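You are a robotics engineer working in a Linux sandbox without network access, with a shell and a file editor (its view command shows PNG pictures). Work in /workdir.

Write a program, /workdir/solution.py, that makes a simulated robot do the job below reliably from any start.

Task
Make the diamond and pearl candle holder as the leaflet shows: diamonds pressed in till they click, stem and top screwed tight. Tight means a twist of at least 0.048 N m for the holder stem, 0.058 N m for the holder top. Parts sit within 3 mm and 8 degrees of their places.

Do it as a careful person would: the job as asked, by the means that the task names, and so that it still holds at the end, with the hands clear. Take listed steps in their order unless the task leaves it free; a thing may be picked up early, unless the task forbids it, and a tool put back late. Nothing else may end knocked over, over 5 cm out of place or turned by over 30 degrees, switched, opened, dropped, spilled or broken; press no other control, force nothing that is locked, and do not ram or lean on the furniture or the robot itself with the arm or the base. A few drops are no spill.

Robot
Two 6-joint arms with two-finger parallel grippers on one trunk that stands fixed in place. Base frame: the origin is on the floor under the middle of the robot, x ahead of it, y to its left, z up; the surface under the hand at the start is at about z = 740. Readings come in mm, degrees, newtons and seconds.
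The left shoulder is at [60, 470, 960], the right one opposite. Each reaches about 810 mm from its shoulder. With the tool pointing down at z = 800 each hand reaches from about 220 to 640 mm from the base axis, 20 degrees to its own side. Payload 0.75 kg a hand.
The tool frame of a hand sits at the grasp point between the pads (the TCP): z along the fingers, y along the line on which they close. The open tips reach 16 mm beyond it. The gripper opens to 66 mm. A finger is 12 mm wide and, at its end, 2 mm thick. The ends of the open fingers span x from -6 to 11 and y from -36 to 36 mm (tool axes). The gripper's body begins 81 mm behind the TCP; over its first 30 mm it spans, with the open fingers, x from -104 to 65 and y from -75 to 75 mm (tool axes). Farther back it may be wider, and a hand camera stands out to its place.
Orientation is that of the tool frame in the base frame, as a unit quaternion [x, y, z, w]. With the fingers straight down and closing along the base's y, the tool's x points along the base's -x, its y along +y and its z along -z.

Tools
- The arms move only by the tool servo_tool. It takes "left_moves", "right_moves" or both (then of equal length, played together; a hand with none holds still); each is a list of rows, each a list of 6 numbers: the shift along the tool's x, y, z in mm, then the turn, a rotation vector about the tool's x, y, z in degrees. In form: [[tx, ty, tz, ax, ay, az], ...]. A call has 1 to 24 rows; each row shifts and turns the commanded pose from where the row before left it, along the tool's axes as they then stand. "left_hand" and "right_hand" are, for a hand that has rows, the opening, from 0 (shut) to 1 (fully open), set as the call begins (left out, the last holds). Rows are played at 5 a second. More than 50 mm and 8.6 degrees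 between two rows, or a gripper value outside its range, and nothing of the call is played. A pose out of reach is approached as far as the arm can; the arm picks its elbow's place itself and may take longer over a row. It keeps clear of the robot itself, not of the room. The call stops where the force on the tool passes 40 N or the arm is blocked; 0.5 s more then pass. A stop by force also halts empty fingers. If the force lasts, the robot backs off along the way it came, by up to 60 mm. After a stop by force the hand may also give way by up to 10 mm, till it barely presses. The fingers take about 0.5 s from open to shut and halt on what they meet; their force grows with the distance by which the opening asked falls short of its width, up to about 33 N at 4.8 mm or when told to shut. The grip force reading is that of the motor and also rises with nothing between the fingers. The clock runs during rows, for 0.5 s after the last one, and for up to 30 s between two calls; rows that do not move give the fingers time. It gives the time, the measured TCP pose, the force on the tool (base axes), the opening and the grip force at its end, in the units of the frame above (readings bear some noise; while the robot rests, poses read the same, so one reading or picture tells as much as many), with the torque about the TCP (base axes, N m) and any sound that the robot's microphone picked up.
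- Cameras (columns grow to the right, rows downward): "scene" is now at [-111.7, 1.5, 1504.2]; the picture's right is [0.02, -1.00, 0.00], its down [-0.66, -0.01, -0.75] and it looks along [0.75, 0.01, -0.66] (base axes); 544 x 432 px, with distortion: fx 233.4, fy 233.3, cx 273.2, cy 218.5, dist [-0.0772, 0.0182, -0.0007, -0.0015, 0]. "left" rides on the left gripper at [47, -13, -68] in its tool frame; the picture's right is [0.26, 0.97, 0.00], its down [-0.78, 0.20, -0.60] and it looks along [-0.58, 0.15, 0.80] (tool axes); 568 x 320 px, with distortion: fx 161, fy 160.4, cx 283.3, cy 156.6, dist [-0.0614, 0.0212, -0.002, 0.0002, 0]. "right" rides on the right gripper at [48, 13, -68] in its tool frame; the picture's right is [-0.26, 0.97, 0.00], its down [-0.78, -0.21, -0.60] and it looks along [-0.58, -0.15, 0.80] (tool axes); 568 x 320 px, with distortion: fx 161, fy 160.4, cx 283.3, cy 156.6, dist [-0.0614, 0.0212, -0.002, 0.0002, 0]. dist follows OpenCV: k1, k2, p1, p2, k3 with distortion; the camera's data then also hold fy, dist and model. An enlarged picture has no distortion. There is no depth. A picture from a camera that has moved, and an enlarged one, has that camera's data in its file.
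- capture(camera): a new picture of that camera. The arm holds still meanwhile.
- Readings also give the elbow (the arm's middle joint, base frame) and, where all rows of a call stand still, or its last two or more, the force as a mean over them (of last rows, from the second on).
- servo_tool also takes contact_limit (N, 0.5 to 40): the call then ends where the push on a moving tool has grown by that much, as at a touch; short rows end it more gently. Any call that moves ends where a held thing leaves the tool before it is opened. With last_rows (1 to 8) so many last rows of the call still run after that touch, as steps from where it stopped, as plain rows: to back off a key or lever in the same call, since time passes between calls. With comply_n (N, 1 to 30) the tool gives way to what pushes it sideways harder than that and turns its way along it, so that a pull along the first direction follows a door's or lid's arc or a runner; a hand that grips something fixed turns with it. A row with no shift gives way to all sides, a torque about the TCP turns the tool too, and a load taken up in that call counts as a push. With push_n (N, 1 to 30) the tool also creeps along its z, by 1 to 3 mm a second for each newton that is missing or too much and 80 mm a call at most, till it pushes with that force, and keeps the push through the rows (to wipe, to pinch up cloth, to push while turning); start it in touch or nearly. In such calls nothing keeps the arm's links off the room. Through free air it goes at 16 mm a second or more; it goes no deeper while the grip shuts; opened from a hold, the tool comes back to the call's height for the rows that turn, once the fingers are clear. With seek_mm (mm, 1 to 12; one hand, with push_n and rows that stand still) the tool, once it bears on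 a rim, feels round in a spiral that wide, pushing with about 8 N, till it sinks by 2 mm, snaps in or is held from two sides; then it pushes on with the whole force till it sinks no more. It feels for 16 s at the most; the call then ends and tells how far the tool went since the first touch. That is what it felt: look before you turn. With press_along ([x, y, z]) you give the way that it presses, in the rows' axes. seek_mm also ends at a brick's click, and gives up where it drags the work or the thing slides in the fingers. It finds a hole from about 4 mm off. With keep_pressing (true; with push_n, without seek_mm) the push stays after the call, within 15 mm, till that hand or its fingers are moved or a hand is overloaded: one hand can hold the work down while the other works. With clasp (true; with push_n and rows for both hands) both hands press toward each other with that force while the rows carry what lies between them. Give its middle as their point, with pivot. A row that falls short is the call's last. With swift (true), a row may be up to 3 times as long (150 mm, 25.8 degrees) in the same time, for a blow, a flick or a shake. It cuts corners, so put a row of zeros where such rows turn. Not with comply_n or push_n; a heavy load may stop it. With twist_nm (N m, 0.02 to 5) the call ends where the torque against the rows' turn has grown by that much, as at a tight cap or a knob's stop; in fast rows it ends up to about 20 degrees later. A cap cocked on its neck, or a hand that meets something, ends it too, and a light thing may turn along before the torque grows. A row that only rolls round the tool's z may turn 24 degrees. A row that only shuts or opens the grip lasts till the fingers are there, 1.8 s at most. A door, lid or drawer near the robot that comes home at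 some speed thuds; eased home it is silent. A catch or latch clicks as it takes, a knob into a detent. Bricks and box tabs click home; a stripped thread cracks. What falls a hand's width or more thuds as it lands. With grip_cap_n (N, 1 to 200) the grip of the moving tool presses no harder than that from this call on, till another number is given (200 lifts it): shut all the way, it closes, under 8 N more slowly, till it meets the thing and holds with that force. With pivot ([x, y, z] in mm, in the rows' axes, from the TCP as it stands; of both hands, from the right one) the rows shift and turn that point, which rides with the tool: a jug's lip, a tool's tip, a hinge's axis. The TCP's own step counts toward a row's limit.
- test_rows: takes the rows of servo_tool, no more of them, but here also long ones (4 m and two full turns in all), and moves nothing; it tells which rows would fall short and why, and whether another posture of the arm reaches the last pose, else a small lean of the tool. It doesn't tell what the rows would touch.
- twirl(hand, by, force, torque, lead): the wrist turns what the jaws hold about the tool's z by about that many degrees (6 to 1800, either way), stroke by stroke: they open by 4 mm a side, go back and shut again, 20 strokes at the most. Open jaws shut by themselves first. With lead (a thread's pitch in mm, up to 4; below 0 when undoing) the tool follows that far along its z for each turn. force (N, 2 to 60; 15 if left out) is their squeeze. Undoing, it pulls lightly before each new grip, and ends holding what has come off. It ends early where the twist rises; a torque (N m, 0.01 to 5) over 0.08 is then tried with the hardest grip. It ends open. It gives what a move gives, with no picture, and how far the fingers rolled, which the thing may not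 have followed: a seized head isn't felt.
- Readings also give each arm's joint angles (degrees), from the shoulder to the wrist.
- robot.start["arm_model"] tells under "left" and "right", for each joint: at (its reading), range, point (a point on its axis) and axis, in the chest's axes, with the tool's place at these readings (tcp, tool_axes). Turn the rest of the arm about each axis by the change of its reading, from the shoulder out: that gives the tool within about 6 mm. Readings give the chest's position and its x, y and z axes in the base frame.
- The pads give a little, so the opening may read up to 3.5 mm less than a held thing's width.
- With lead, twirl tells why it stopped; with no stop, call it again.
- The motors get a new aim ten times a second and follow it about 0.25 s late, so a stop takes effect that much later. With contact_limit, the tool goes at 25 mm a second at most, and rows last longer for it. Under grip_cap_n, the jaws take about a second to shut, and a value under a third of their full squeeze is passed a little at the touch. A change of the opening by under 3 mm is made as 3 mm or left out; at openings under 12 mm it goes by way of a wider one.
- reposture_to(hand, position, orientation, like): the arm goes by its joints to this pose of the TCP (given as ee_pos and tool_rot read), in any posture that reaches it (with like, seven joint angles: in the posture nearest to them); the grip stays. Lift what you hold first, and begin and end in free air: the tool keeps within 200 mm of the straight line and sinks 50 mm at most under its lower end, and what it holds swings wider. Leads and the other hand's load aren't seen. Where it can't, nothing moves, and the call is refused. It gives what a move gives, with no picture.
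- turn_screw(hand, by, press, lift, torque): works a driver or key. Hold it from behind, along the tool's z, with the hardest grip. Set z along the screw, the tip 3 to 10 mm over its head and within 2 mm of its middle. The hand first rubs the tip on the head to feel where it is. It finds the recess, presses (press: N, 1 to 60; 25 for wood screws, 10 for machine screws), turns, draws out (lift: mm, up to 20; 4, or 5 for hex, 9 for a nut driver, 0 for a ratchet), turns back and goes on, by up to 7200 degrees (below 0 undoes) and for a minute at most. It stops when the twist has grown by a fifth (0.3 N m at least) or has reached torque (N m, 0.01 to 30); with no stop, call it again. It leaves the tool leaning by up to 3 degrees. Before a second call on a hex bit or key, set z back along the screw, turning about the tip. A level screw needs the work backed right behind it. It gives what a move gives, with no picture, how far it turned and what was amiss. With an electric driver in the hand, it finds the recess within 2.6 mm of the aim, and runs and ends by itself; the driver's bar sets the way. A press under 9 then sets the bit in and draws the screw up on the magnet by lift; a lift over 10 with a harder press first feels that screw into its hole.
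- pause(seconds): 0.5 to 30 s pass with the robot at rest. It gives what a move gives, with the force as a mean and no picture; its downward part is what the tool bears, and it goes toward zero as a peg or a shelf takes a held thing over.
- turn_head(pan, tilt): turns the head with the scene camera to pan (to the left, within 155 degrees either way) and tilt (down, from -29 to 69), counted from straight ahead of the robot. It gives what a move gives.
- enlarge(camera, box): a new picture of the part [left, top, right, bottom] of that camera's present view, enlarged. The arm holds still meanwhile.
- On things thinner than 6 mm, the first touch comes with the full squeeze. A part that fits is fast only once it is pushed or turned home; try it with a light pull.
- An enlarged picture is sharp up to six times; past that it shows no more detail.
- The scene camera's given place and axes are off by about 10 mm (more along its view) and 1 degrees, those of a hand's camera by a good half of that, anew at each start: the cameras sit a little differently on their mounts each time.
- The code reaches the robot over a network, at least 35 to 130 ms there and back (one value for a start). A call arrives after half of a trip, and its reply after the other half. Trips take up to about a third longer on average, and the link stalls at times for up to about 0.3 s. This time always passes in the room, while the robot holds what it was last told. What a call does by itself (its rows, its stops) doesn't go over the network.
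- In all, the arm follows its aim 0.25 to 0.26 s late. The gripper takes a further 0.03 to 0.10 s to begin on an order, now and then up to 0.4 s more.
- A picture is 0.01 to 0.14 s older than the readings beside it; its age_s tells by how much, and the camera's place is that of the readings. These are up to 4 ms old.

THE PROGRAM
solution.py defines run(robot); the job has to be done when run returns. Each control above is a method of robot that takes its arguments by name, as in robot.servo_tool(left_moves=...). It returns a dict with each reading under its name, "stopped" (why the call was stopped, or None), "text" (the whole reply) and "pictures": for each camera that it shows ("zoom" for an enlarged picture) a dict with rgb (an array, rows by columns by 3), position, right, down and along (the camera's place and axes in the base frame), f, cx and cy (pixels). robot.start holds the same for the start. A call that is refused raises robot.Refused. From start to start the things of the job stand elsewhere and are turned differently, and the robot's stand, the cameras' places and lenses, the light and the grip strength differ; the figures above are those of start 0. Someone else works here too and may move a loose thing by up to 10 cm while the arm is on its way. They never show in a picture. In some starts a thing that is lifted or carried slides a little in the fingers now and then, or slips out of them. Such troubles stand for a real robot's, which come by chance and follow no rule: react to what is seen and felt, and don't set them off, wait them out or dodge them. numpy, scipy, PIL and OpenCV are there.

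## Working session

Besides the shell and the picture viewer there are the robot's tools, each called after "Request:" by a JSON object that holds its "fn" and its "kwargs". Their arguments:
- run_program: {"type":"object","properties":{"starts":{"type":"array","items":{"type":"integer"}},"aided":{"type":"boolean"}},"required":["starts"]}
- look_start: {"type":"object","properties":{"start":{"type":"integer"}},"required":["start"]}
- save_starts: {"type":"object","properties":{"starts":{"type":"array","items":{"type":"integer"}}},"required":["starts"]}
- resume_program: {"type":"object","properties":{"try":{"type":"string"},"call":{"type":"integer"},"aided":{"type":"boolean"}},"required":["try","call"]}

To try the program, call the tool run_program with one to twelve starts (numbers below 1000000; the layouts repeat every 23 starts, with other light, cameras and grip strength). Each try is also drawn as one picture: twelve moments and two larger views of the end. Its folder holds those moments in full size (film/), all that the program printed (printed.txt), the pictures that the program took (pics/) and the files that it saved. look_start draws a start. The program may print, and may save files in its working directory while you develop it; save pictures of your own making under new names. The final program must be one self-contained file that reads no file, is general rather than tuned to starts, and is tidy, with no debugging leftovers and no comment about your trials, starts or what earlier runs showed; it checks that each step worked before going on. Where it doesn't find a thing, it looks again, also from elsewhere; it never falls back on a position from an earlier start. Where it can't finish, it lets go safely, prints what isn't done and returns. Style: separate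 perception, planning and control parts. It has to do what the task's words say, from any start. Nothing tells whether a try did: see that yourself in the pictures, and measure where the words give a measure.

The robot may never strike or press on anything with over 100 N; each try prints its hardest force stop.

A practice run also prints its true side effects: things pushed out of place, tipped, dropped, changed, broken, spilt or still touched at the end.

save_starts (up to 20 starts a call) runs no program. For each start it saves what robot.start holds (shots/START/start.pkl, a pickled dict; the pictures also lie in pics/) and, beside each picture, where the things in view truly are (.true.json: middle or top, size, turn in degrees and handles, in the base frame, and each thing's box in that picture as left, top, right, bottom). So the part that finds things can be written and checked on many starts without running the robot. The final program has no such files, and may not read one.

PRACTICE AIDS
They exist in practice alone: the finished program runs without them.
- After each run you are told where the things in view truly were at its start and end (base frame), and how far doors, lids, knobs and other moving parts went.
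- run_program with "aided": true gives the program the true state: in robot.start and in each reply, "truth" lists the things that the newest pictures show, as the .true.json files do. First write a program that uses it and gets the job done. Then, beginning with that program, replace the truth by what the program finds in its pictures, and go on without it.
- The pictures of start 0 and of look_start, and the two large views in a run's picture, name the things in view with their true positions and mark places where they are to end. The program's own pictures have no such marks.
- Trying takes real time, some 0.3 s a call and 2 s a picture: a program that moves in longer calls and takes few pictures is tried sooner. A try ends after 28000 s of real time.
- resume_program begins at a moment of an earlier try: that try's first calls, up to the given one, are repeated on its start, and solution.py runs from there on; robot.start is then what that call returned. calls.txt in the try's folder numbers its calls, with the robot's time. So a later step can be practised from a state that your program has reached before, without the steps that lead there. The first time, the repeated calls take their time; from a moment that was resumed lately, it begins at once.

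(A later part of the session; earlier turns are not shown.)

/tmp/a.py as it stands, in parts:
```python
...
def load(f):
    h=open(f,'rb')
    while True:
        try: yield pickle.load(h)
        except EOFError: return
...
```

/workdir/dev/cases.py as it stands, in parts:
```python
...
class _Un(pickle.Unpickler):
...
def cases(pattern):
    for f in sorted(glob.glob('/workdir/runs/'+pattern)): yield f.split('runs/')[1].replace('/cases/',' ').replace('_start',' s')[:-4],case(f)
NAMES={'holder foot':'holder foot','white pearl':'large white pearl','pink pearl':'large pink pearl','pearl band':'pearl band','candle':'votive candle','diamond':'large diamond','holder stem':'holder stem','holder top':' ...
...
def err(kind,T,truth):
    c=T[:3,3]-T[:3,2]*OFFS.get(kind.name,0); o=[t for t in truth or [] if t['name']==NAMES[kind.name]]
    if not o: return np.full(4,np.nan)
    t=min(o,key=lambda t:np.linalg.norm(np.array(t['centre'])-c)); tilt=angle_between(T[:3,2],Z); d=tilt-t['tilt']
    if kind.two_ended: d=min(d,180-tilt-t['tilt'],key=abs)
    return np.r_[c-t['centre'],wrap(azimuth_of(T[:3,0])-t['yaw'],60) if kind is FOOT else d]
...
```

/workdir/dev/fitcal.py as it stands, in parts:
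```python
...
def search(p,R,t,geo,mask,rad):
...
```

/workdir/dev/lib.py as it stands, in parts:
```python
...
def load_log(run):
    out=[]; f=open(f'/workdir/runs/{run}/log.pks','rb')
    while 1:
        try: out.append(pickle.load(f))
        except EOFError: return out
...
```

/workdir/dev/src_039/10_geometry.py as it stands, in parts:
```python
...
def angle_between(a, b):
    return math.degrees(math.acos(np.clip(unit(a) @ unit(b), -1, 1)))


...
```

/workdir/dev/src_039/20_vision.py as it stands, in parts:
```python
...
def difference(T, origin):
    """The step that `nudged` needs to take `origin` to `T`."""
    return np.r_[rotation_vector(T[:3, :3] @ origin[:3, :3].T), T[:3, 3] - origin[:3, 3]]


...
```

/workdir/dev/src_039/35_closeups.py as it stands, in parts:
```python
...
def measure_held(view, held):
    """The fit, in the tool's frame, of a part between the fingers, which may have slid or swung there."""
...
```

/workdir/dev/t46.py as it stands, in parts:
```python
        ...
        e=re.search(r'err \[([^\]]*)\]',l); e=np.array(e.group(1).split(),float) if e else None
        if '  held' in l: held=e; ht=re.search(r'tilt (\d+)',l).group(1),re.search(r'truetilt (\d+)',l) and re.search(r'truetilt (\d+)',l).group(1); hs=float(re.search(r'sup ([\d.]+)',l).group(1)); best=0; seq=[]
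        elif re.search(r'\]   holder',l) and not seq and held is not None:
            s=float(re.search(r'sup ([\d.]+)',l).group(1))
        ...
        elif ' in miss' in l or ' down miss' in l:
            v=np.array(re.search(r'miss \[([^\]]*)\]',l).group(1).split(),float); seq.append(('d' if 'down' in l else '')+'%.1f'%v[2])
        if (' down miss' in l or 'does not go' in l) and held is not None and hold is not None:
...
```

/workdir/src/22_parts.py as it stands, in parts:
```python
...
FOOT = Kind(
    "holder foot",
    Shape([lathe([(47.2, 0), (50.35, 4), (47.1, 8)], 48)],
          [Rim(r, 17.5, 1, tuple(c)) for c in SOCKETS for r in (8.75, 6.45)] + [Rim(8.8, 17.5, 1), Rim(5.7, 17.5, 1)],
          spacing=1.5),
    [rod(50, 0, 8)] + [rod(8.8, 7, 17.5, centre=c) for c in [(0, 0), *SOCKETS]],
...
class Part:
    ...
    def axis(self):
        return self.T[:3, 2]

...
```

```bash
cd /workdir; cat > dev/t47.py <<'EOF'
exec(open('/workdir/dev/cases.py').read())
for pat in ('040_start29/cases/0693*','040_start27/cases/049[57]*'):
  for tag,(name,fit,part,views,scene,truth,held) in cases(pat):
    h=[x for x in held if x][0]
    g=measure_held(views[0],h)
    print(tag,'held again',round(g.support,2),g.count,difference(g.T,h.T).round(1),'axis',g.T[:3,2].round(3),h.axis.round(3))
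    print([ (t['name'],t['centre'],t['tilt']) for t in truth if 'holder' in t['name']], (views[0].hand@h.T)[:3,3], fit.T[:3,3], fit.T[:3,2])
EOF
python3 dev/t47.py; grep -n "def plan_sighting" -A20 src/45_grasps.py; python3 - <<'EOF'
exec(open('/workdir/dev/lib.py').read())
L=load_log('040_start29')
for i in range(692,757):
    n,kw,r=L[i]
    if n=='servo_tool':
        rows=np.array(kw['right_moves']); print(i,len(rows),rows.sum(0).round(1),r['right_ee_pos'],r['right_force'],r['right_wrist_torque'],r['right_finger_gap'])
EOF
```

```text
040 s29 0693_holder held again 0.5 247 [ 0.2 -0.3 -2.8 -0.   0.  -0.5] axis [ 0.02  0.01 -1.  ] [ 0.02  0.01 -1.  ]
[('holder foot', [344.0, -12.0, 749.0], 0), ('holder stem', [344.0, -12.0, 794.0], 0), ('holder top', [343.0, -13.0, 876.0], 1)] [340.54 -15.22 873.35] [342.67 -16.81 738.72] [-0. -0.  1.]
040 s27 0495_holder held again 0.54 239 [-2.6  6.3 -2.  -0.8 -0.  -1.8] axis [-0.93  0.01 -0.38] [-0.88 -0.01 -0.48]
[('holder foot', [353.0, -9.0, 749.0], 0), ('holder stem', [350.0, -10.0, 814.0], 4), ('holder top', [623.0, -164.0, 776.0], 0)] [346.05  -9.14 816.14] [349.39  -8.47 742.2 ] [0.   0.01 1.  ]
040 s27 0497_holder held again 0.56 243 [ 3.9  3.2  1.3 -0.8  0.2  1.5] axis [-0.9   0.01 -0.43] [-0.88 -0.01 -0.48]
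[('holder foot', [353.0, -9.0, 749.0], 0), ('holder stem', [349.0, 30.0, 844.0], 4), ('holder top', [623.0, -164.0, 776.0], 0)] [345.85  30.84 845.52] [349.18  -8.42 742.59] [0.   0.01 1.  ]
83:def plan_sighting(arm, T, scene, avoid):
84-    """A short straight shift from the tool pose T, unlike those in `avoid`, that brings the foot into full view."""
85-    marks = transform(scene.foot.T, np.vstack([circle(50, 6, 24), circle(RING, 18, 12)]))
86-    spheres, solids = arm.spheres(arm.gap), scene.solids()
87-    room = min(clearance(spheres, T, solids), 8) - 1
88-
89-    def extra(shift):
90-        view = arm.outlook(shifted(T, shift))
91-        screens = arm.held.moved(view.hand).solids() if arm.held else []
92-        seen = view.contains(view.project(marks)) & ~view.covered(marks) & ~blocked(view.eye, marks, screens)
93-        free = not shift.any() or posture(arm.kinematics, view.hand, BARELY) is not None and all(
94-            clearance(spheres, shifted(T, shift * share), solids) > room for share in (0.15, 0.3, 0.6, 1))
95-        return 400 * max(0.55 - seen.mean(), 0) if free else math.inf
96-
97-    shifts = [shift for shift in box(grid(80, 20), grid(80, 20), (0, 30, 60))
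98-              if all(math.dist(shift, other) > 35 for other in avoid)]
99-    return cheapest([(0.6 * np.linalg.norm(shift), shift) for shift in shifts], extra)[1]
100-
101-
102-def plan_press(arm, point, solids):
103-    """The cost and tool pose of the best way to set the nearly shut fingers' ends about a point."""
692 8 [ 91.1  55.8 -54.5   0.5  -0.6  -1. ] [341.1, -12.5, 894.2] [-2.6, -3.9, 1.0] [-0.13, 0.19, 0.0] 45.2
694 4 [-2.4  6.2 12.5  0.2  0.2 -0.1] [348.5, -14.9, 882.3] [-2.6, -5.5, 1.3] [-0.26, 0.08, 0.0] 45.2
695 3 [  4.8   1.3 -27.7  -1.1   1.7  -0.2] [348.7, -13.1, 891.0] [0.9, 0.6, -6.2] [0.18, -0.11, -0.02] 45.2
696 3 [-2.2 -0.7 11.4  0.1 -0.2  0.1] [349.1, -12.9, 885.4] [9.0, 13.5, -2.0] [-0.16, 0.08, -0.02] 45.2
697 3 [  2.3   0.7 -11.4  -0.1   0.2  -0.1] [349.0, -13.0, 892.8] [-0.8, -0.6, -5.6] [0.16, -0.14, 0.01] 45.2
698 3 [-1.6 -0.5  7.5 -0.1  0.1  0.1] [351.5, -13.4, 888.7] [9.8, 13.8, -1.3] [-0.22, 0.07, 0.08] 45.2
699 2 [ 3.  -1.9 -7.3  0.1 -0.1 -0.4] [349.6, -15.1, 892.2] [2.1, 3.0, -4.5] [0.17, -0.16, -0.02] 45.2
700 3 [-6.  -0.8 27.4  0.8 -1.8  0.1] [349.9, -14.7, 884.0] [-0.1, -0.7, 2.5] [-0.12, 0.09, 0.0] 45.2
701 3 [-0.6  0.2  8.8  0.  -0.1  0. ] [350.7, -13.2, 880.6] [3.4, 5.7, 10.8] [-0.12, 0.26, 0.04] 45.4
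702 3 [  6.9   2.4 -32.9  -1.3   2.2  -0.2] [350.2, -13.5, 887.0] [0.4, 0.6, -5.4] [0.14, -0.15, 0.0] 45.2
703 3 [-4.  -8.5  9.9  0.5 -0.7  0.5] [344.7, -14.3, 883.3] [7.8, 13.2, -1.4] [-0.01, 0.09, 0.0] 45.2
704 3 [  2.9  -0.2 -11.3   0.1   0.4   0. ] [343.0, -14.6, 891.9] [-0.6, -0.8, -4.2] [0.11, -0.16, -0.02] 45.2
705 3 [-5.5 -1.6 27.3  1.  -1.7  0.2] [343.7, -13.7, 881.5] [1.8, 1.1, 3.3] [-0.16, 0.17, 0.05] 45.2
706 3 [  5.    1.3 -27.5  -1.    1.7  -0.2] [342.1, -14.4, 887.8] [1.1, 1.5, -4.9] [0.15, -0.12, -0.02] 45.2
707 3 [-7.1  0.8 27.1  1.  -1.7  0.5] [342.6, -14.4, 882.2] [1.0, 1.8, 3.0] [-0.15, 0.15, -0.03] 45.2
708 3 [-0.6  0.2  8.8  0.   0.   0.1] [343.0, -12.5, 880.6] [3.3, 5.0, 12.2] [-0.25, 0.1, 0.04] 45.2
709 3 [  7.2   2.1 -34.6  -1.4   2.2  -0.3] [342.8, -14.0, 888.2] [0.4, 0.4, -5.7] [0.21, -0.09, 0.01] 45.2
710 3 [-8.1 -0.5 25.5  1.1 -2.4  0.3] [344.2, -15.0, 882.6] [1.3, 3.0, 3.3] [-0.13, 0.16, -0.04] 45.2
711 3 [-0.6  0.2  8.8  0.   0.   0. ] [345.9, -13.2, 880.5] [2.5, 4.3, 12.7] [-0.24, 0.13, 0.03] 45.2
712 3 [  7.5   2.5 -34.7  -1.3   2.2  -0.2] [347.4, -15.2, 887.6] [0.0, 0.5, -5.2] [0.26, -0.07, -0.05] 45.2
713 3 [-4.6 -8.  25.8  1.4 -2.2 -0.4] [341.6, -13.9, 880.6] [-2.2, -2.1, 2.8] [0.06, -0.06, 0.0] 45.2
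714 3 [  3.4   3.8 -27.5  -1.1   1.8   0.1] [340.8, -14.9, 889.4] [0.7, 0.4, -5.9] [0.15, -0.18, -0.01] 45.2
715 3 [-5.5 -1.7 27.2  1.1 -1.8  0.2] [340.5, -15.9, 882.6] [-2.0, -2.1, 1.8] [-0.05, 0.13, -0.01] 45.2
716 3 [ 2.2 -0.5 -7.3  0.3  0.1  0. ] [340.3, -14.6, 886.8] [-6.8, -10.8, -0.7] [0.14, -0.19, 0.02] 45.2
717 2 [-2.2  0.5  7.3 -0.3 -0.1  0. ] [341.2, -14.5, 881.7] [1.9, 5.3, 2.1] [-0.14, 0.17, -0.04] 45.2
718 3 [  4.9   1.4 -27.4  -1.1   1.8  -0.2] [341.8, -14.4, 890.7] [-1.2, -0.7, -4.3] [0.17, -0.14, -0.03] 45.2
719 3 [-5.5 -1.8 27.2  1.1 -1.8  0.2] [342.4, -14.6, 884.0] [1.9, 2.4, 3.8] [-0.14, 0.18, -0.01] 45.2
720 4 [-0.6  0.2  8.8 -0.1  0.   0. ] [342.8, -12.4, 880.3] [0.6, 2.5, 11.4] [-0.29, 0.17, 0.01] 45.2
721 3 [  6.6   2.1 -34.4  -1.3   2.3  -0.2] [342.0, -13.7, 888.2] [-0.3, 1.2, -6.3] [0.22, -0.06, -0.06] 45.2
722 3 [-5.9 -1.7  9.1  0.7 -0.6  0.4] [343.1, -15.9, 884.7] [8.2, 13.0, -0.8] [-0.2, 0.07, 0.01] 45.2
723 2 [  2.3   0.6 -11.1  -0.2   0.2  -0.1] [343.3, -17.4, 890.4] [-0.6, -0.1, -4.9] [0.12, -0.17, 0.02] 45.2
724 3 [-4.1 -4.  27.2  1.1 -1.7 -0.1] [341.2, -15.2, 883.5] [1.7, 2.9, 2.7] [-0.19, 0.12, 0.02] 45.2
725 3 [  2.9   4.6 -27.4  -1.3   1.6   0.1] [341.5, -15.8, 890.3] [0.3, 0.3, -4.9] [0.22, -0.1, -0.04] 45.2
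726 3 [-5.5 -1.8 27.1  1.  -1.8  0.1] [343.1, -15.7, 882.2] [1.2, 2.6, 3.6] [-0.15, 0.17, -0.01] 45.2
727 3 [  5.5   0.5 -27.3  -0.8   1.9  -0.1] [342.7, -16.6, 889.5] [0.8, 3.5, -4.7] [0.1, -0.12, -0.02] 45.2
728 3 [-5.5 -1.6 27.1  1.1 -1.7  0.2] [343.1, -16.5, 881.4] [-0.3, 1.2, 2.8] [-0.19, 0.19, -0.02] 45.2
729 3 [-0.7  0.2  8.8  0.   0.   0.1] [343.1, -14.2, 879.5] [4.0, 6.0, 12.2] [-0.25, 0.05, 0.04] 45.0
730 3 [  7.4   2.3 -33.5  -1.4   2.3  -0.2] [343.5, -16.7, 887.8] [2.7, 5.4, -3.9] [-0.11, -0.03, 0.03] 45.0
731 3 [-1.  -2.8 21.5  1.3 -2.  -0.3] [343.3, -15.3, 881.2] [-7.0, -11.1, -0.6] [0.13, -0.18, -0.03] 45.0
732 3 [  2.7   1.4 -24.2  -1.2   1.3  -0.2] [343.9, -15.1, 889.8] [0.3, 0.0, -5.3] [0.22, -0.07, 0.01] 45.0
733 3 [ 0.9  1.8 20.2  0.3 -0.5  0.1] [345.9, -11.7, 886.8] [-7.1, -8.9, -0.1] [-0.12, 0.21, 0.0] 45.0
734 2 [ -1.9  -0.4 -20.3  -0.1   0.6   0.3] [343.6, -13.0, 892.1] [4.3, 7.2, -3.2] [0.21, -0.13, 0.04] 45.0
735 3 [-5.5 -1.6 27.4  1.1 -1.7  0.2] [344.4, -13.0, 884.8] [1.4, 1.8, 3.4] [-0.13, 0.17, 0.0] 45.0
736 2 [  4.8   1.2 -27.6  -1.1   1.7  -0.2] [343.5, -14.3, 889.3] [1.8, 3.3, -4.6] [0.05, 0.04, -0.01] 45.0
737 3 [-5.5 -1.7 27.4  1.1 -1.7  0.2] [344.2, -13.6, 883.3] [0.2, -1.3, 2.6] [-0.12, 0.18, -0.02] 45.0
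738 3 [-0.7  0.3  8.7  0.   0.   0. ] [345.4, -12.0, 879.5] [-1.8, -3.8, 9.9] [-0.25, 0.19, 0.01] 45.0
739 3 [  7.    2.  -33.7  -1.2   2.   -0.2] [345.9, -10.1, 887.0] [2.5, 2.7, -3.9] [0.07, -0.08, 0.03] 45.0
740 3 [-3.5 -7.9  8.9  0.3 -0.5 -0.5] [341.2, -13.0, 883.0] [8.9, 14.0, -1.2] [-0.2, 0.13, 0.02] 45.0
741 3 [  1.8   1.6 -11.3  -0.4   0.1  -0.1] [340.9, -14.0, 891.6] [5.7, 7.3, -2.3] [-0.03, 0.1, 0.03] 45.0
742 3 [-6.4 -0.2 27.1  1.3 -1.6  0.5] [340.9, -13.7, 882.9] [2.1, 3.2, 3.6] [-0.23, 0.06, 0.06] 45.0
743 3 [  5.    1.2 -27.4  -1.    1.7  -0.2] [339.2, -15.6, 888.6] [0.5, 1.4, -5.3] [0.15, -0.16, -0.01] 45.0
744 3 [ 0.8  1.9 20.1  0.3 -0.5  0.2] [341.5, -12.3, 885.3] [-6.3, -10.5, 0.1] [-0.21, 0.05, 0.01] 45.0
745 2 [ -1.5  -1.  -20.1  -0.6   0.4  -0.2] [341.3, -14.6, 890.5] [4.2, 7.6, -3.3] [0.2, -0.05, -0.03] 45.0
746 3 [-5.  -2.7 27.2  1.3 -1.6  0.2] [340.4, -15.2, 882.6] [1.1, 2.6, 3.8] [-0.23, 0.06, 0.01] 45.0
747 3 [-0.6  0.2  8.8  0.   0.   0.1] [341.1, -13.9, 879.5] [-0.2, 0.0, 11.0] [-0.2, 0.05, 0.03] 45.0
748 3 [  6.3   1.7 -33.5  -1.3   2.2  -0.2] [339.5, -16.2, 886.4] [0.3, 0.2, -5.3] [0.22, -0.06, -0.01] 45.0
749 3 [-6.2  2.6 21.   1.1 -1.9  0.5] [342.1, -17.5, 883.0] [-8.0, -10.4, -0.8] [0.22, -0.06, -0.03] 45.0
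750 3 [  3.3   0.5 -24.   -0.9   1.4  -0.1] [343.4, -18.4, 890.3] [-0.1, -0.1, -6.0] [0.12, -0.18, -0.01] 45.0
751 3 [-5.6 -1.7 27.1  1.1 -1.7 -0.5] [344.3, -17.3, 883.1] [-1.2, -0.9, 2.1] [-0.12, 0.13, 0.0] 45.0
752 3 [  5.9  -0.2 -27.2  -1.3   1.6  -0.5] [343.7, -17.0, 890.9] [-0.5, -0.5, -4.2] [0.21, -0.05, -0.02] 45.0
753 3 [-5.5 -1.8 27.2  1.1 -1.8  0.1] [344.9, -16.0, 884.0] [1.6, 2.5, 2.6] [-0.17, 0.13, 0.02] 45.0
754 4 [-1.5  1.7  8.6  0.2  0.2  0.5] [346.1, -16.5, 875.4] [1.1, 1.6, 3.0] [-0.22, 0.07, 0.02] 45.0
755 5 [-2.2 -1.   6.2  0.4 -0.7  0. ] [344.1, -18.5, 869.3] [-2.7, -2.7, 5.8] [0.15, -0.05, -0.02] 45.0
756 1 [  2.8   0.5 -10.8  -0.5   1.1  -0.2] [344.2, -18.4, 869.4] [7.3, 10.1, 3.8] [-0.22, 0.13, 0.0] 45.0
```

```bash
cd /workdir; cat > dev/t48.py <<'EOF'
# same-picture aiming error at insertions, and outcome of the probes
exec(open('/workdir/dev/cases.py').read())
import re,collections
rows=collections.defaultdict(list)
for run in sorted(glob.glob('/workdir/runs/'+sys.argv[1])):
    lines=open(run+'/o.txt').read().split('\n'); i=0
    for i,l in enumerate(lines):
        if ']   held' not in l: continue
        j=i+1; hs=[]
        while j<len(lines) and re.search(r'\]   holder',lines[j]): hs.append(lines[j]); j+=1
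        pr=[]; over=None
        while j<len(lines) and re.search(r' (over|in|funnel) miss',lines[j]):
            v=np.array(re.search(r'miss \[([^\]]*)\]',lines[j]).group(1).split(),float)
            if ' over' in lines[j]: over=v
            elif ' in ' in lines[j]: pr.append((over,v))
            j+=1
        if not hs or not pr: continue
        h=max(hs,key=lambda l:float(re.search(r'sup ([\d.]+)',l).group(1))); n=int(h[1:h.index(']')])
        name,fit,part,views,scene,truth,held=_Un(open(run+'/cases/%04d_holder.pkl'%n,'rb')).load()
        hd=[x for x in held if x][0]; T=views[0].hand@hd.T
        eh=err(hd.kind,T,truth); ef=err(FOOT,fit.T,truth)
        rows[hd.kind.name].append((run[-11:],n,(ef-eh)[:3],eh[2],fit.T[2,3]-740,fit.support,fit.count,angle_between(views[0].hand[:3,2],-Z),pr,'aside' in h))
pickle.dump(dict(rows),open('/tmp/ins.pkl','wb'))
for k,v in rows.items():
    e=np.array([r[2] for r in v]); ok=np.isfinite(e).all(1)&(np.abs(e).max(1)<6); e=e[ok]; d=np.linalg.norm(e[:,:2],axis=1)
    print(k,len(v),len(e),'mean',e.mean(0),'sd',e.std(0),'lat p50 %.1f p90 %.1f max %.1f'%(np.median(d),np.percentile(d,90),d.max()),'heldz sd %.1f'%np.array([r[3] for r in v])[ok].std(),'probes',dict(collections.Counter(len(r[8]) for r in v)))
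for k in('holder top','holder stem'):
  for r in rows[k]: print(k[7:],r[0],r[1],r[2].round(1),'hz %.1f fz %.1f sup %.2f n %d tilt %.0f'%r[3:8],'drag',(r[8][0][1]-r[8][0][0])[:2].round(1),'over2',r[8][1][0][:2],len(r[8]),'A'*r[9])
EOF
python3 dev/t48.py '0[34][0679]_*' 2>&1 | cut -c1-170
```

```text
diamond 199 199 mean [-0.03 -0.28 -0.13] sd [0.63 0.6  0.46] lat p50 0.7 p90 1.3 max 3.9 heldz sd 1.2 probes {1: 190, 5: 1, 2: 2, 7: 6}
holder stem 34 34 mean [0.03 0.11 0.47] sd [0.65 0.8  1.54] lat p50 0.7 p90 1.7 max 2.4 heldz sd 2.0 probes {2: 30, 6: 3, 4: 1}
white pearl 61 61 mean [-0.06 -0.6  -0.18] sd [1.06 0.79 1.1 ] lat p50 1.0 p90 2.0 max 5.1 heldz sd 1.5 probes {1: 53, 2: 2, 3: 1, 7: 5}
pink pearl 25 25 mean [ 0.05 -0.48 -0.38] sd [0.64 0.75 1.07] lat p50 0.9 p90 1.6 max 2.0 heldz sd 1.5 probes {1: 24, 2: 1}
holder top 25 24 mean [ 0.07 -0.46  0.39] sd [0.66 0.8  0.99] lat p50 0.8 p90 1.7 max 2.9 heldz sd 1.3 probes {2: 22, 3: 1, 8: 2}
pearl band 22 22 mean [ 0.   -0.75 -0.93] sd [0.71 1.01 0.47] lat p50 1.1 p90 2.0 max 3.0 heldz sd 1.3 probes {1: 22}
candle 23 23 mean [-0.1  -0.77 -1.11] sd [0.81 0.84 1.16] lat p50 1.0 p90 2.2 max 2.6 heldz sd 1.2 probes {1: 22, 2: 1}
top 036_start10 707 [ 0.5 -0.2  1.2] hz -2.1 fz -0.9 sup 0.60 n 321 tilt 1 drag [2.1 2.1] over2 [ 0.1 -0.6] 2 
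top /036_start4 806 [ 0.4 -2.3  1.4] hz -1.4 fz 0.0 sup 0.50 n 69 tilt 20 drag [1.  2.6] over2 [-0.1 -0.2] 2 
top /036_start5 689 [ 0.4 -0.3  1.6] hz -1.9 fz -0.3 sup 0.87 n 153 tilt 20 drag [2.6 1.3] over2 [-0.6 -0.2] 2 
top /036_start6 625 [ 1.3 -0.6  1.5] hz -3.3 fz -1.8 sup 0.57 n 356 tilt 1 drag [0.7 1.2] over2 [0.5 0.1] 2 
top /036_start8 753 [ 0.6 -0.4  1.1] hz -0.9 fz 0.2 sup 0.69 n 193 tilt 15 drag [1.7 1.4] over2 [-0.6  0.1] 2 
top 037_start12 645 [-0.5  0.3 -0.4] hz 0.8 fz 0.5 sup 0.61 n 432 tilt 20 drag [0.5 0.1] over2 [0.7 0. ] 2 A
top 037_start13 714 [ 0.7 -1.   1. ] hz -1.2 fz -0.2 sup 0.61 n 263 tilt 8 drag [1.1 1.6] over2 [-0.1 -0.7] 2 
top 037_start14 786 [-0.4 -0.8 -0.6] hz -1.0 fz -1.6 sup 0.60 n 467 tilt 29 drag [2.1 1.8] over2 [ 0.  -0.7] 3 A
top 037_start15 670 [ 0.1  0.7 -1.5] hz 0.0 fz -1.5 sup 0.48 n 375 tilt 16 drag [0.2 2.6] over2 [-0.5 -0.3] 2 A
top 037_start16 734 [ 1.1 -0.3  1.4] hz -1.5 fz -0.0 sup 0.66 n 352 tilt 15 drag [-0.1  0.6] over2 [ 0.6 -0.3] 2 A
top 037_start18 646 [-0.1 -0.6  0.6] hz -1.8 fz -1.2 sup 0.62 n 472 tilt 8 drag [1.2 1.6] over2 [ 0.6 -0.4] 2 A
top 037_start19 634 [-0.1 -1.1 -0.1] hz -1.3 fz -1.4 sup 0.65 n 424 tilt 15 drag [2. 2.] over2 [-0.1 -0.8] 2 A
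top 039_start11 608 [0.4 0.7 0.9] hz -0.9 fz -0.0 sup 0.75 n 267 tilt 1 drag [ 0.3 -1.3] over2 [0.1 1.5] 2 
top 039_start17 692 [-0.3  0.3 -0.6] hz 0.5 fz -0.1 sup 0.58 n 341 tilt 8 drag [1.1 3.3] over2 [-0.   0.5] 2 A
top 039_start23 1179 [-0.6 -0.5 -1.4] hz 0.1 fz -1.3 sup 0.62 n 318 tilt 4 drag [3.  2.7] over2 [0.4 0.3] 2 
top 039_start24 790 [-0.3 -0.3  0.2] hz -0.2 fz -0.0 sup 0.69 n 380 tilt 1 drag [2.5 2.2] over2 [-0.4  0. ] 2 
top 039_start28 980 [-0.4 -0.9 -1.2] hz -2.1 fz -3.3 sup 0.60 n 430 tilt 21 drag [1.  3.2] over2 [0.1 0.7] 2 A
top /039_start7 635 [-1.6  0.7 -0.6] hz 3.0 fz 2.4 sup 0.64 n 315 tilt 1 drag [1.4 1.6] over2 [-0.7  0.4] 2 
top /039_start9 626 [-0.   0.3  1.8] hz -1.0 fz 0.8 sup 0.76 n 348 tilt 0 drag [ 0.1 -2.2] over2 [ 0.4 -0.3] 2 
top 040_start23 850 [ -7.8   3.2 -13.8] hz 9.4 fz -4.5 sup 0.50 n 480 tilt 18 drag [1.1 4.4] over2 [-0.5 -0.2] 8 A
top 040_start25 690 [-0.9 -0.3  0.9] hz -2.0 fz -1.0 sup 0.70 n 378 tilt 15 drag [1.2 2.1] over2 [-0.4  0.1] 2 A
top 040_start26 727 [ 0.7 -0.1  0.8] hz -2.2 fz -1.4 sup 0.70 n 345 tilt 1 drag [ 1.6 -1.6] over2 [0.  0.6] 2 
top 040_start28 801 [-0.4 -0.7  0.3] hz -2.1 fz -1.9 sup 0.65 n 473 tilt 21 drag [1.2 2.2] over2 [-0.3 -0.3] 2 A
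top 040_start29 693 [ 1.1 -2.6  1.4] hz -2.6 fz -1.3 sup 0.44 n 362 tilt 1 drag [1.  1.8] over2 [-0.6  0.4] 8 
top 040_start31 776 [ 0.1 -0.7 -0.4] hz -0.9 fz -1.2 sup 0.63 n 408 tilt 24 drag [-0.7  2.1] over2 [ 0.4 -0.3] 2 A
stem 036_start10 422 [ 0.  -0.3 -0. ] hz -0.2 fz -0.2 sup 0.62 n 531 tilt 0 drag [ 1.2 -2. ] over2 [-0.2  0.3] 2 
stem 036_start11 366 [ 0.1 -0.6  0.7] hz -1.1 fz -0.4 sup 0.60 n 476 tilt 0 drag [ 0.9 -1.6] over2 [-0.4 -0. ] 2 
stem /036_start4 539 [-0.6 -1.3 -0.5] hz 3.1 fz 2.6 sup 0.64 n 406 tilt 20 drag [ 0.6 -1.1] over2 [ 0.3 -0.6] 2 
stem /036_start5 423 [-0.3 -0.3 -0.2] hz 0.5 fz 0.3 sup 0.59 n 546 tilt 0 drag [ 0.8 -1.3] over2 [0.1 0.7] 2 
stem /036_start6 396 [-0.4  0.2  0.5] hz 0.1 fz 0.5 sup 0.69 n 383 tilt 20 drag [ 0.7 -2.2] over2 [0.3 0.4] 2 
stem /036_start7 600 [ 0.4 -0.5  1.5] hz -2.2 fz -0.6 sup 0.65 n 418 tilt 8 drag [ 0.5 -0.1] over2 [-0.1 -0. ] 2 
stem /036_start8 524 [-0.4  0.6  0.7] hz -0.5 fz 0.2 sup 0.66 n 465 tilt 9 drag [ 0.6 -2. ] over2 [-0.  -0.1] 2 
stem /036_start9 456 [ 0.4 -0.  -1.2] hz 2.1 fz 0.9 sup 0.73 n 372 tilt 15 drag [ 1.2 -2.6] over2 [0.1 0.1] 2 
stem 037_start12 424 [ 0.6 -0.2  2.6] hz -1.9 fz 0.7 sup 0.68 n 448 tilt 8 drag [ 0.6 -0.5] over2 [-0.6  0.3] 2 
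stem 037_start13 413 [-1.   1.5  1.2] hz -3.0 fz -1.8 sup 0.45 n 564 tilt 10 drag [ 1.3 -1.9] over2 [-0.6  0.5] 6 
stem 037_start13 476 [-0.3  2.   2.7] hz -4.7 fz -2.0 sup 0.48 n 547 tilt 13 drag [ 1.2 -1.4] over2 [-0.5  0.4] 2 
stem 037_start14 549 [-0.1 -0.8  0.2] hz 0.6 fz 0.8 sup 0.64 n 476 tilt 1 drag [ 0.2 -3.1] over2 [-0.4  0.5] 2 
stem 037_start15 441 [-0.3 -0.9  1.8] hz 0.2 fz 2.0 sup 0.47 n 420 tilt 8 drag [-0.6 -2.2] over2 [0.3 0.5] 2 
stem 037_start16 494 [-0.5  0.6 -0.8] hz -0.3 fz -1.1 sup 0.67 n 278 tilt 30 drag [-0.7 -1.2] over2 [-0.6  0.6] 2 
stem 037_start18 397 [ 0.6  0.3 -0. ] hz 0.1 fz 0.1 sup 0.62 n 532 tilt 0 drag [ 0.9 -1.5] over2 [-2.5  3.1] 2 
stem 037_start19 407 [0.8 0.5 2.4] hz -1.2 fz 1.1 sup 0.71 n 426 tilt 9 drag [ 0.5 -1.3] over2 [0.1 0.4] 2 
stem 039_start11 363 [-0.1  0.3  0.4] hz -1.2 fz -0.8 sup 0.68 n 431 tilt 0 drag [ 0.9 -1.7] over2 [-0.6  2.4] 2 
stem 039_start17 432 [ 0.4 -0.6  1.1] hz -2.7 fz -1.6 sup 0.61 n 487 tilt 8 drag [ 1.4 -2.3] over2 [-0.2 -0.7] 2 
stem 039_start23 852 [-0.3  0.3  3.1] hz -3.7 fz -0.6 sup 0.58 n 378 tilt 21 drag [-0.4 -0.3] over2 [-1.   0.4] 2 
stem 039_start24 480 [0.5 0.1 0.6] hz -0.2 fz 0.4 sup 0.45 n 364 tilt 62 drag [ 0.4 -0.7] over2 [-0.2 -0.1] 2 
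stem 039_start26 423 [1.  1.4 0.1] hz -2.1 fz -2.0 sup 0.42 n 481 tilt 65 drag [ 0.5 -1.6] over2 [-0.2  0.1] 2 A
stem 039_start28 401 [-1.3 -0.  -3.1] hz 3.4 fz 0.3 sup 0.64 n 573 tilt 2 drag [ 2.5 -3.3] over2 [0.3 0.6] 4 
stem 039_start28 487 [-0.5  0.2  0. ] hz 0.1 fz 0.1 sup 0.48 n 572 tilt 6 drag [ 1.5 -2.7] over2 [-0.5  0.3] 6 
stem 039_start28 582 [ 0.4 -1.1 -0.3] hz -1.3 fz -1.5 sup 0.54 n 448 tilt 56 drag [0.7 1.4] over2 [-0.5 -0.1] 2 A
stem /039_start7 409 [1.2 0.4 3. ] hz -3.1 fz -0.0 sup 0.62 n 400 tilt 8 drag [-1.6  0.5] over2 [0.  0.3] 2 
stem /039_start9 382 [ 0.7 -0.3 -2.2] hz 3.4 fz 1.2 sup 0.76 n 345 tilt 16 drag [ 0.7 -2.2] over2 [-0.2 -0.5] 2 
stem 040_start23 468 [ 1.  -0.3  2.4] hz -2.6 fz -0.1 sup 0.72 n 409 tilt 20 drag [ 0.5 -0.9] over2 [0.2 0.7] 2 
stem 040_start25 421 [ 0.3 -0.2  0.8] hz 0.3 fz 1.0 sup 0.65 n 491 tilt 8 drag [ 1.4 -1.6] over2 [-0.1  0.5] 2 
stem 040_start26 443 [ 1.   2.2 -0.8] hz -1.3 fz -2.1 sup 0.52 n 410 tilt 65 drag [ 0.2 -0.7] over2 [-0.3  0.5] 2 A
stem 040_start27 495 [ 0.4 -0.2  0.1] hz 2.1 fz 2.2 sup 0.39 n 371 tilt 61 drag [ 0.2 -1.9] over2 [-0.4 -0.5] 6 
stem 040_start28 397 [-1.6 -0.5 -3. ] hz 3.4 fz 0.4 sup 0.68 n 552 tilt 2 drag [ 0.9 -2.6] over2 [ 0.2 -0.2] 2 
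stem 040_start29 453 [-0.4 -0.5 -0.1] hz 0.5 fz 0.4 sup 0.71 n 395 tilt 20 drag [ 1.6 -2.8] over2 [0.3 0.4] 2 
stem 040_start30 496 [-0.6  0.7 -0.2] hz -0.4 fz -0.6 sup 0.72 n 488 tilt 9 drag [-0.2 -0.6] over2 [ 0.3 -0.4] 2 
stem 040_start31 477 [-0.3  0.8  2.5] hz -2.0 fz 0.5 sup 0.69 n 396 tilt 9 drag [ 0.8 -2.1] over2 [-0.2  0.6] 2 
```

```bash
cd /workdir; awk -F'[][]' '$2>=893 && $2<=935' runs/040_start23/o.txt | cut -c1-150 | head -30; python3 - <<'EOF'
import pickle,numpy as np
R=pickle.load(open('/tmp/ins.pkl','rb'))
a=np.array([(r[5],np.linalg.norm(r[2][:2]),r[6]) for k,v in R.items() for r in v if abs(r[2][2])<6])
for lo,hi in ((0,.45),(.45,.5),(.5,.55),(.55,.6),(.6,.7),(.7,1.1)):
    m=(a[:,0]>=lo)&(a[:,0]<hi); print(lo,hi,m.sum(),'med %.1f p90 %.1f max %.1f'%(np.median(a[m,1]),np.percentile(a[m,1],90),a[m,1].max()))
for k,v in R.items():
    for r in v:
        if np.linalg.norm(r[2][:2])>2 or len(r[8])>1+(k[:6]=='holder'): print(k,r[0],r[1],r[2].round(1),'sup %.2f n %d tilt %.0f'%r[5:8],len(r[8]),'A'*r[9])
EOF
```

```text
[893] TROUBLE the holder top does not go into its place 
[902]   reach putting the holder top down [2.43 0.08 6.9 ] None
[915] holder (0.55, array([310.44, -30.76, 738.54])) (0.56, array([310.37, -30.77, 738.71]))
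[915]   found candle 0.43 [ 542.21 -426.96  759.74]
[915]   found pearl band 0.32 [ 607.36 -350.52  758.64]
[915]   found holder top 0.1 [ 483.45 -495.27  763.34]
[919] onholder holder top sup 0.34 n 712 at [337.7 -29.  758.6] tilt 96 moved [0. 0. 0.] 0 deg err [-143.3  463.    -4.4] truetilt 43
[919]   found holder top 0.1 [ 483.45 -495.27  763.34]
[919] TROUBLE no holder top is to be had 
[930] holder (0.56, array([310.35, -30.74, 738.7 ])) (0.56, array([310.36, -30.74, 738.67]))
[930]   found candle 0.42 [ 542.21 -426.97  759.74]
[930]   found pearl band 0.32 [ 607.39 -350.51  758.62]
[930]   found holder top 0.1 [ 482.64 -494.96  763.51]
[934] onholder holder top sup 0.37 n 850 at [307.  -44.2 856.2] tilt 44 moved [0. 0. 0.] 0 deg err [-174.   447.8   93.2] truetilt 43
[934]   found holder top 0.1 [ 482.64 -494.96  763.51]
[934] TROUBLE no holder top is to be had 
0 0.45 27 med 0.8 p90 2.0 max 3.9
0.45 0.5 53 med 0.8 p90 1.7 max 2.1
0.5 0.55 112 med 0.8 p90 2.0 max 4.2
0.55 0.6 88 med 0.8 p90 1.5 max 5.1
0.6 0.7 89 med 0.8 p90 1.5 max 2.2
0.7 1.1 19 med 0.8 p90 1.4 max 2.0
diamond /036_start5 337 [-2.2 -3.2 -1.9] sup 0.32 n 604 tilt 35 5 
diamond /036_start9 118 [0.3 0.  0. ] sup 0.53 n 399 tilt 32 2 
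diamond 039_start23 349 [-0.4 -0.   0.1] sup 0.43 n 569 tilt 31 7 
diamond 039_start23 403 [-0.  -0.7 -0.1] sup 0.43 n 571 tilt 32 7 
diamond 039_start23 467 [ 0.6 -0.9 -0.3] sup 0.47 n 595 tilt 27 7 
diamond 039_start23 537 [ 0.6 -0.7 -0. ] sup 0.49 n 584 tilt 27 7 
diamond 039_start23 668 [ 1.5 -0.7 -0.9] sup 0.59 n 528 tilt 20 7 
diamond 039_start23 718 [-0.4 -0.5  0.2] sup 0.56 n 564 tilt 20 7 
diamond 040_start29 145 [ 0.6 -0.  -0.1] sup 0.49 n 517 tilt 20 2 
diamond 040_start29 209 [-0.8 -1.9 -0.5] sup 0.54 n 555 tilt 23 1 
holder stem 037_start13 413 [-1.   1.5  1.2] sup 0.45 n 564 tilt 10 6 
holder stem 037_start13 476 [-0.3  2.   2.7] sup 0.48 n 547 tilt 13 2 
holder stem 039_start28 401 [-1.3 -0.  -3.1] sup 0.64 n 573 tilt 2 4 
holder stem 039_start28 487 [-0.5  0.2  0. ] sup 0.48 n 572 tilt 6 6 
holder stem 040_start26 443 [ 1.   2.2 -0.8] sup 0.52 n 410 tilt 65 2 A
holder stem 040_start27 495 [ 0.4 -0.2  0.1] sup 0.39 n 371 tilt 61 6 
white pearl 037_start12 602 [-0.2 -0.  -1.1] sup 0.53 n 372 tilt 20 2 
white pearl 037_start16 686 [ 0.6 -1.   0.1] sup 0.57 n 685 tilt 0 3 
white pearl 039_start11 573 [ 0.9 -1.9 -0.1] sup 0.53 n 707 tilt 1 1 
white pearl 039_start17 629 [-0.1  0.2 -1.8] sup 0.54 n 405 tilt 15 2 
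white pearl 039_start28 789 [ 0.1 -0.2  0.7] sup 0.54 n 647 tilt 28 7 
white pearl 039_start28 838 [ 2.7 -3.2  1.1] sup 0.50 n 657 tilt 28 7 
white pearl 040_start23 738 [-0.1  0.3 -0.1] sup 0.50 n 771 tilt 19 7 
white pearl 040_start25 648 [-1.6 -1.5 -2.3] sup 0.61 n 347 tilt 28 1 
white pearl 040_start28 615 [-1.3  1.  -1.7] sup 0.53 n 665 tilt 24 7 
white pearl 040_start28 666 [ 0.7 -1.1 -0.6] sup 0.52 n 616 tilt 27 7 
white pearl 040_start29 571 [ 1.2 -2.  -1.3] sup 0.53 n 698 tilt 1 1 
white pearl 040_start29 652 [ 0.1 -2.   1.5] sup 0.61 n 688 tilt 1 1 
white pearl 040_start30 607 [-5.   1.2  4.5] sup 0.58 n 700 tilt 4 1 
white pearl 040_start31 626 [ 1.5 -1.4  2.8] sup 0.71 n 671 tilt 1 1 
pink pearl 039_start24 659 [-0.8  0.1 -1.4] sup 0.72 n 680 tilt 1 2 
holder top /036_start4 806 [ 0.4 -2.3  1.4] sup 0.50 n 69 tilt 20 2 
holder top 037_start14 786 [-0.4 -0.8 -0.6] sup 0.60 n 467 tilt 29 3 A
holder top 040_start23 850 [ -7.8   3.2 -13.8] sup 0.50 n 480 tilt 18 8 A
holder top 040_start29 693 [ 1.1 -2.6  1.4] sup 0.44 n 362 tilt 1 8 
pearl band /036_start6 772 [ 1.9 -1.5 -1.1] sup 0.50 n 711 tilt 1 1 
pearl band 037_start14 902 [-0.8 -1.8 -1.2] sup 0.53 n 762 tilt 2 1 
pearl band 037_start18 755 [ 0.2 -2.  -0.7] sup 0.51 n 722 tilt 1 1 
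pearl band 040_start28 917 [ 0.9 -2.9 -1.2] sup 0.50 n 701 tilt 1 1 
candle 036_start10 862 [2.4 0.3 1.2] sup 0.40 n 469 tilt 7 1 
candle 037_start15 817 [-0.9  0.4 -1.2] sup 0.60 n 609 tilt 0 2 
candle 040_start26 914 [ 0.  -2.6 -1.5] sup 0.54 n 607 tilt 0 1 
candle 040_start28 952 [-0.1 -2.3 -3. ] sup 0.54 n 410 tilt 15 1 A
```

View /workdir/runs/040_start23/fits/0915_map.jpg

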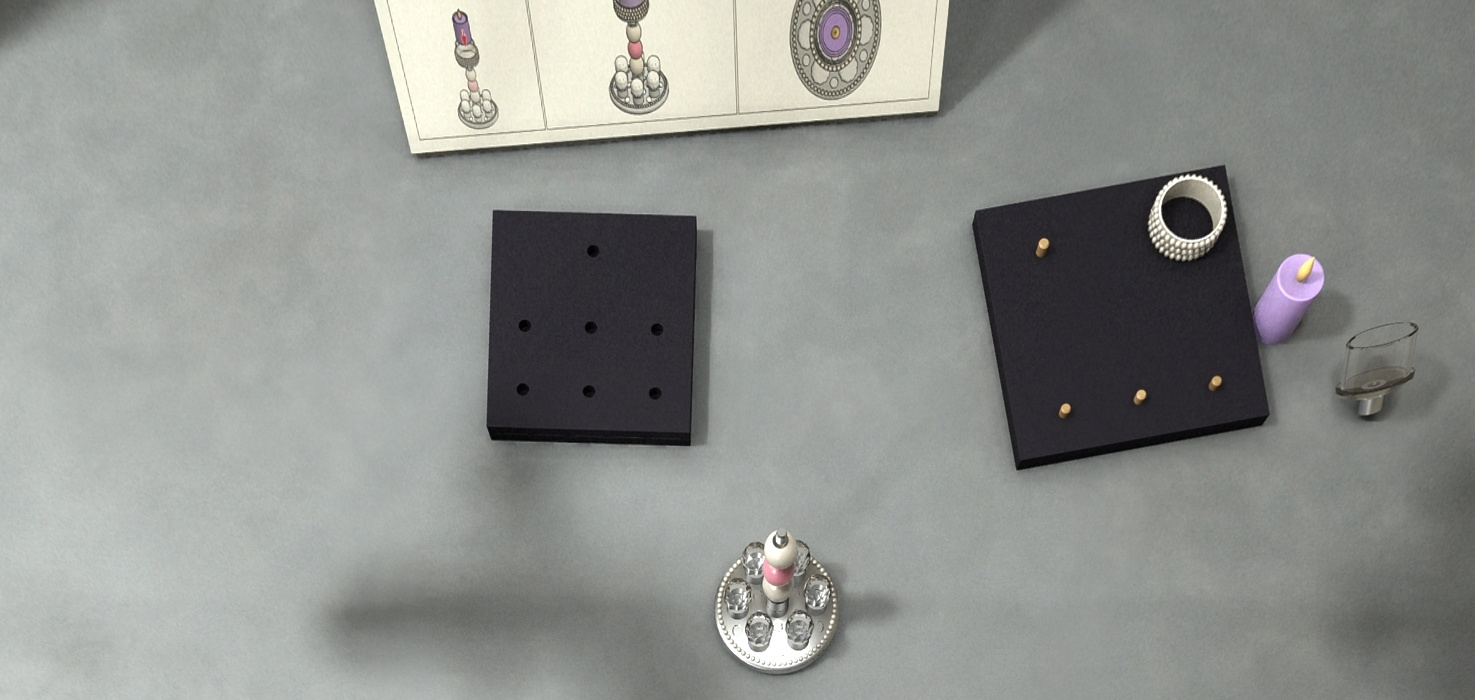

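```bash
cd /workdir; g(){ awk -F'[][]' -v a=$2 -v b=$3 '$2>=a && $2<=b' runs/$1/o.txt | grep -v "found\|shut\|over miss" | sed -E 's/ +/ /g' | cut -c1-170; }; g 040_start30 585 680; echo; g 040_start28 565 725 | grep -v "in miss"; echo; g 040_start23 715 740
```

```text
[591] holder (0.6, array([349.17, -12.04, 738.86])) (0.6, array([349.23, -12.05, 738.78]))
[596] inspect white pearl sup 0.84 n 311 at [ 448.7 -256.4 762. ] tilt 1 moved [-1.2 -1. -0. ] 3 deg err [-3.3 -2.4 0. ] truetilt 0
[596] grasp plan_grasp right 11.3 [ 0. 1. 3. 0. 8. 36.]
[599] confirm sup 0.98 n 160 at [ 448.6 -256.6 762.8] tilt 1 moved [-0.1 -0.2 0.8] 1 deg err [-3.4 -2.6 0.8] truetilt 0
[601] reach reaching for the white pearl [ 0.54 -1.35 -0.33] None
[605] held sup 0.79 n 122 at [302. 63.5 778.8] tilt 4 moved [-3.2 -0.8 4.8] 4 deg err [ 2. 3.5 -1.2] truetilt 1
[607] holder sup 0.58 n 700 at [347.5 -11.4 741.8] tilt 0 moved [-1.7 0.6 1.8] 0 deg err [-1.6 -0.4 1.8] truetilt 0 yawerr -0
[611] in miss [ 1.1 0.1 -3.9] F [2.3, 1.1, 9.9] gap 21.5 
[612] down miss [-1.8 1.1 0.9] F [0.6, 2.7, 3.6] gap 15.1 
[618] holder sup 0.47 n 842 at [347.9 -9.5 742.4] tilt 0 moved [0.4 1.9 0.6] 1 deg err [-1.1 -0.5 2.4] truetilt 0 yawerr -1
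[619] sits sup 0.25 n 142 at [347.9 -10.2 779.9] tilt 1 moved [-0.2 -0.5 -0.5] 0 deg err [13.9 0.8 -0.1] truetilt 158
[621] holder sup 0.44 n 827 at [348.4 -11. 741.1] tilt 1 moved [ 0.5 -1.5 -1.3] 1 deg err [-0.5 -1.9 1.1] truetilt 0 yawerr -0
[622] sits sup 0.11 n 133 at [348.5 -9.9 769.2] tilt 1 moved [-0.3 0.8 -9.9] 0 deg err [ 14.5 1.1 -10.8] truetilt 158
[624] holder sup 0.49 n 807 at [348.9 -8.9 743.3] tilt 1 moved [0.5 2.1 2.2] 1 deg err [0. 0. 3.3] truetilt 0 yawerr -1
[625] sits sup 0.26 n 142 at [349.5 -9.1 779.3] tilt 1 moved [ 0.3 0.2 -2. ] 0 deg err [15.5 1.9 -0.7] truetilt 158
[625] TROUBLE the white pearl is not in its place 
[636] holder (0.52, array([349.62, -10.47, 739.05])) (0.52, array([349.64, -10.47, 739.04]))
[640] onholder white pearl sup 0.66 n 307 at [333.2 -10.9 783. ] tilt 22 moved [0. 0. 0.] 0 deg err [-0.8 0.1 3. ] truetilt 158
[644] inspect white pearl sup 0.71 n 308 at [333.1 -10.9 783.3] tilt 22 moved [-0.1 0. 0.3] 0 deg err [-0.9 0.1 3.3] truetilt 158
[644] grasp plan_grasp right 25.8 [21. 1. 4. 0. 10. 36.]
[646] confirm sup 0.76 n 154 at [332.7 -11.1 783.3] tilt 21 moved [-0.4 -0.2 -0. ] 1 deg err [-1.3 -0.1 3.3] truetilt 158
[648] reach reaching for the white pearl [0.07 0.01 0.57] None
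[652] held sup 0.92 n 114 at [408.5 -62.2 787.5] tilt 2 moved [-0.8 0.3 -0. ] 2 deg err [-1.5 -1.2 1.5] truetilt 178
[654] holder sup 0.59 n 668 at [349.1 -10.2 743.2] tilt 1 moved [-0.6 0.3 3.2] 1 deg err [-0.9 -1.1 3.2] truetilt 0 yawerr -0
[658] in miss [ 0.3 -0.5 -7.3] F [1.4, 2.8, 2.1] gap 21.5 
[659] down miss [0.7 0.2 0. ] F [0.5, 1.0, 3.1] gap 21.5 
[665] holder sup 0.55 n 841 at [350. -10.6 741.5] tilt 0 moved [ 0.9 -0.4 -1.7] 1 deg err [-0. -1.6 1.5] truetilt 0 yawerr -1
[666] sits sup 0.83 n 140 at [349.3 -9.6 781.5] tilt 1 moved [-0.8 0.9 1.9] 1 deg err [-0.7 0.4 3.5] truetilt 180
[666] === STEP 9 pink pearl t 1192 cpu 207 wall 1412
[676] holder (0.57, array([350.43, -10.86, 739. ])) (0.57, array([350.42, -10.86, 739.02]))
[680] inspect pink pearl sup 0.85 n 313 at [ 517. -262.1 762.1] tilt 1 moved [-1.1 -0.9 0.1] 1 deg err [-3. -3.1 0.1] truetilt 0
[680] grasp plan_grasp right 12.2 [ 0. 1. 3. 0. 8. 36.]

[567] inspect pink pearl sup 0.85 n 314 at [ 397.7 -273.8 750.6] tilt 1 moved [-0.1 1.2 0.4] 1 deg err [2.7 4.2 0.6] truetilt 180
[567] grasp plan_grasp right 11.1 [ 0. 1. 3. 0. 8. 36.]
[570] confirm sup 0.73 n 159 at [ 398.2 -274. 751. ] tilt 1 moved [ 0.5 -0.2 0.3] 0 deg err [3.2 4. 1. ] truetilt 180
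[572] reach reaching for the pink pearl [ 0.75 -0.58 -0.15] None
[576] held sup 0.70 n 113 at [283.7 55.3 788.2] tilt 1 moved [-0.4 -0.3 1.4] 1 deg err [ 0.7 4.3 -2.8] truetilt 179
[578] holder sup 0.62 n 683 at [346.7 9. 738.5] tilt 0 moved [-1.1 1. -1.5] 0 deg err [ 0.8 4. -1.5] truetilt 0 yawerr 1
[582] down miss [-1. 0.4 0.7] F [1.7, 2.4, 3.6] gap 21.6 
[588] holder sup 0.54 n 873 at [347.1 9.1 738.2] tilt 0 moved [ 0.4 0.1 -0.3] 1 deg err [ 1.1 4.2 -1.8] truetilt 0 yawerr 1
[589] sits sup 0.79 n 137 at [347.4 9.1 797.7] tilt 1 moved [ 0.6 -0.4 0.5] 0 deg err [ 1.4 4.1 -1.3] truetilt 179
[589] === STEP 10 white pearl t 1050 cpu 154 wall 1241
[599] holder (0.59, array([347.88, 7.86, 739.17])) (0.59, array([347.87, 7.87, 739.17]))
[603] inspect white pearl sup 0.66 n 325 at [515.5 -49.8 750.2] tilt 24 moved [-0.1 1.4 -1.5] 40 deg err [ 1.5 5.2 -0.8] truetilt 113
[603] grasp plan_grasp right 74.7 [ 9. 32. 4. 0. 10. 36.]
[605] confirm sup 0.56 n 157 at [515.4 -50. 749.9] tilt 24 moved [-0.1 -0.2 -0.3] 1 deg err [ 1.4 5. -1.1] truetilt 113
[609] reach reaching for the white pearl [ 0.19 -0.28 -0.27] None
[613] held sup 0.51 n 104 at [280.4 43.9 785.2] tilt 12 moved [-0.7 0. 0.9] 11 deg err [ 1.4 2.9 -1.8] truetilt 114
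[615] holder sup 0.53 n 665 at [347.2 8.5 738.6] tilt 0 moved [-0.6 0.7 -1.4] 0 deg err [ 1.3 3.5 -1.4] truetilt 0 yawerr 0
[650] TROUBLE the white pearl does not go into its place 
[662] holder (0.57, array([348.29, 8.44, 739.24])) (0.58, array([348.15, 8.47, 739.51]))
[664] held sup 0.62 n 102 at [338.5 82.6 784.8] tilt 12 moved [-0.4 0.2 1.6] 3 deg err [ 0.5 3.6 -2.2] truetilt 118
[666] holder sup 0.52 n 616 at [347. 9.4 738. ] tilt 0 moved [-1.3 1. -2. ] 0 deg err [ 1.1 3.5 -2. ] truetilt 0 yawerr 0
[697] TROUBLE the white pearl does not go into its place 
[702] reach putting the white pearl down [-0.05 -0.61 0.73] None
[715] holder (0.57, array([348.67, 8.82, 739.24])) (0.58, array([348.6 , 8.83, 739.38]))
[720] onholder white pearl sup 0.32 n 305 at [320.3 -1.1 782.3] tilt 35 moved [0. 0. 0.] 0 deg err [-25.7 -7.1 4.3] truetilt 0
[725] inspect white pearl sup 0.78 n 299 at [ 363.7 -198.8 750.5] tilt 67 moved [ 0.4 1. -1.4] 3 deg err [ 1.7 4.2 -0.5] truetilt 113
[725] grasp plan_grasp right 44.4 [39. 28. 4. 0. 8. 36.]

[724] holder (0.57, array([309.57, -31.58, 739.41])) (0.57, array([309.68, -31.57, 739.23]))
[728] inspect white pearl sup 0.83 n 308 at [ 523.4 -369.4 762.9] tilt 44 moved [-1.4 1.6 0.8] 43 deg err [ 1.4 -1.4 0.9] truetilt 0
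[728] grasp plan_grasp right 25.5 [30. 14. 4. -0. 8. 36.]
[730] confirm sup 0.81 n 158 at [ 523.6 -368.8 762.7] tilt 44 moved [ 0.2 0.6 -0.2] 0 deg err [ 1.6 -0.8 0.7] truetilt 0
[732] reach reaching for the white pearl [-0.17 0.56 0.08] None
[736] held sup 0.81 n 111 at [376.7 -15.3 788.6] tilt 6 moved [-0.2 -0. -0.1] 5 deg err [ 3.7 -1.3 -0.4] truetilt 44
[738] holder sup 0.50 n 771 at [310.7 -30.3 739.7] tilt 0 moved [ 1.1 1.2 -0.3] 0 deg err [ 2.7 -1.3 -0.3] truetilt 0 yawerr -1
```

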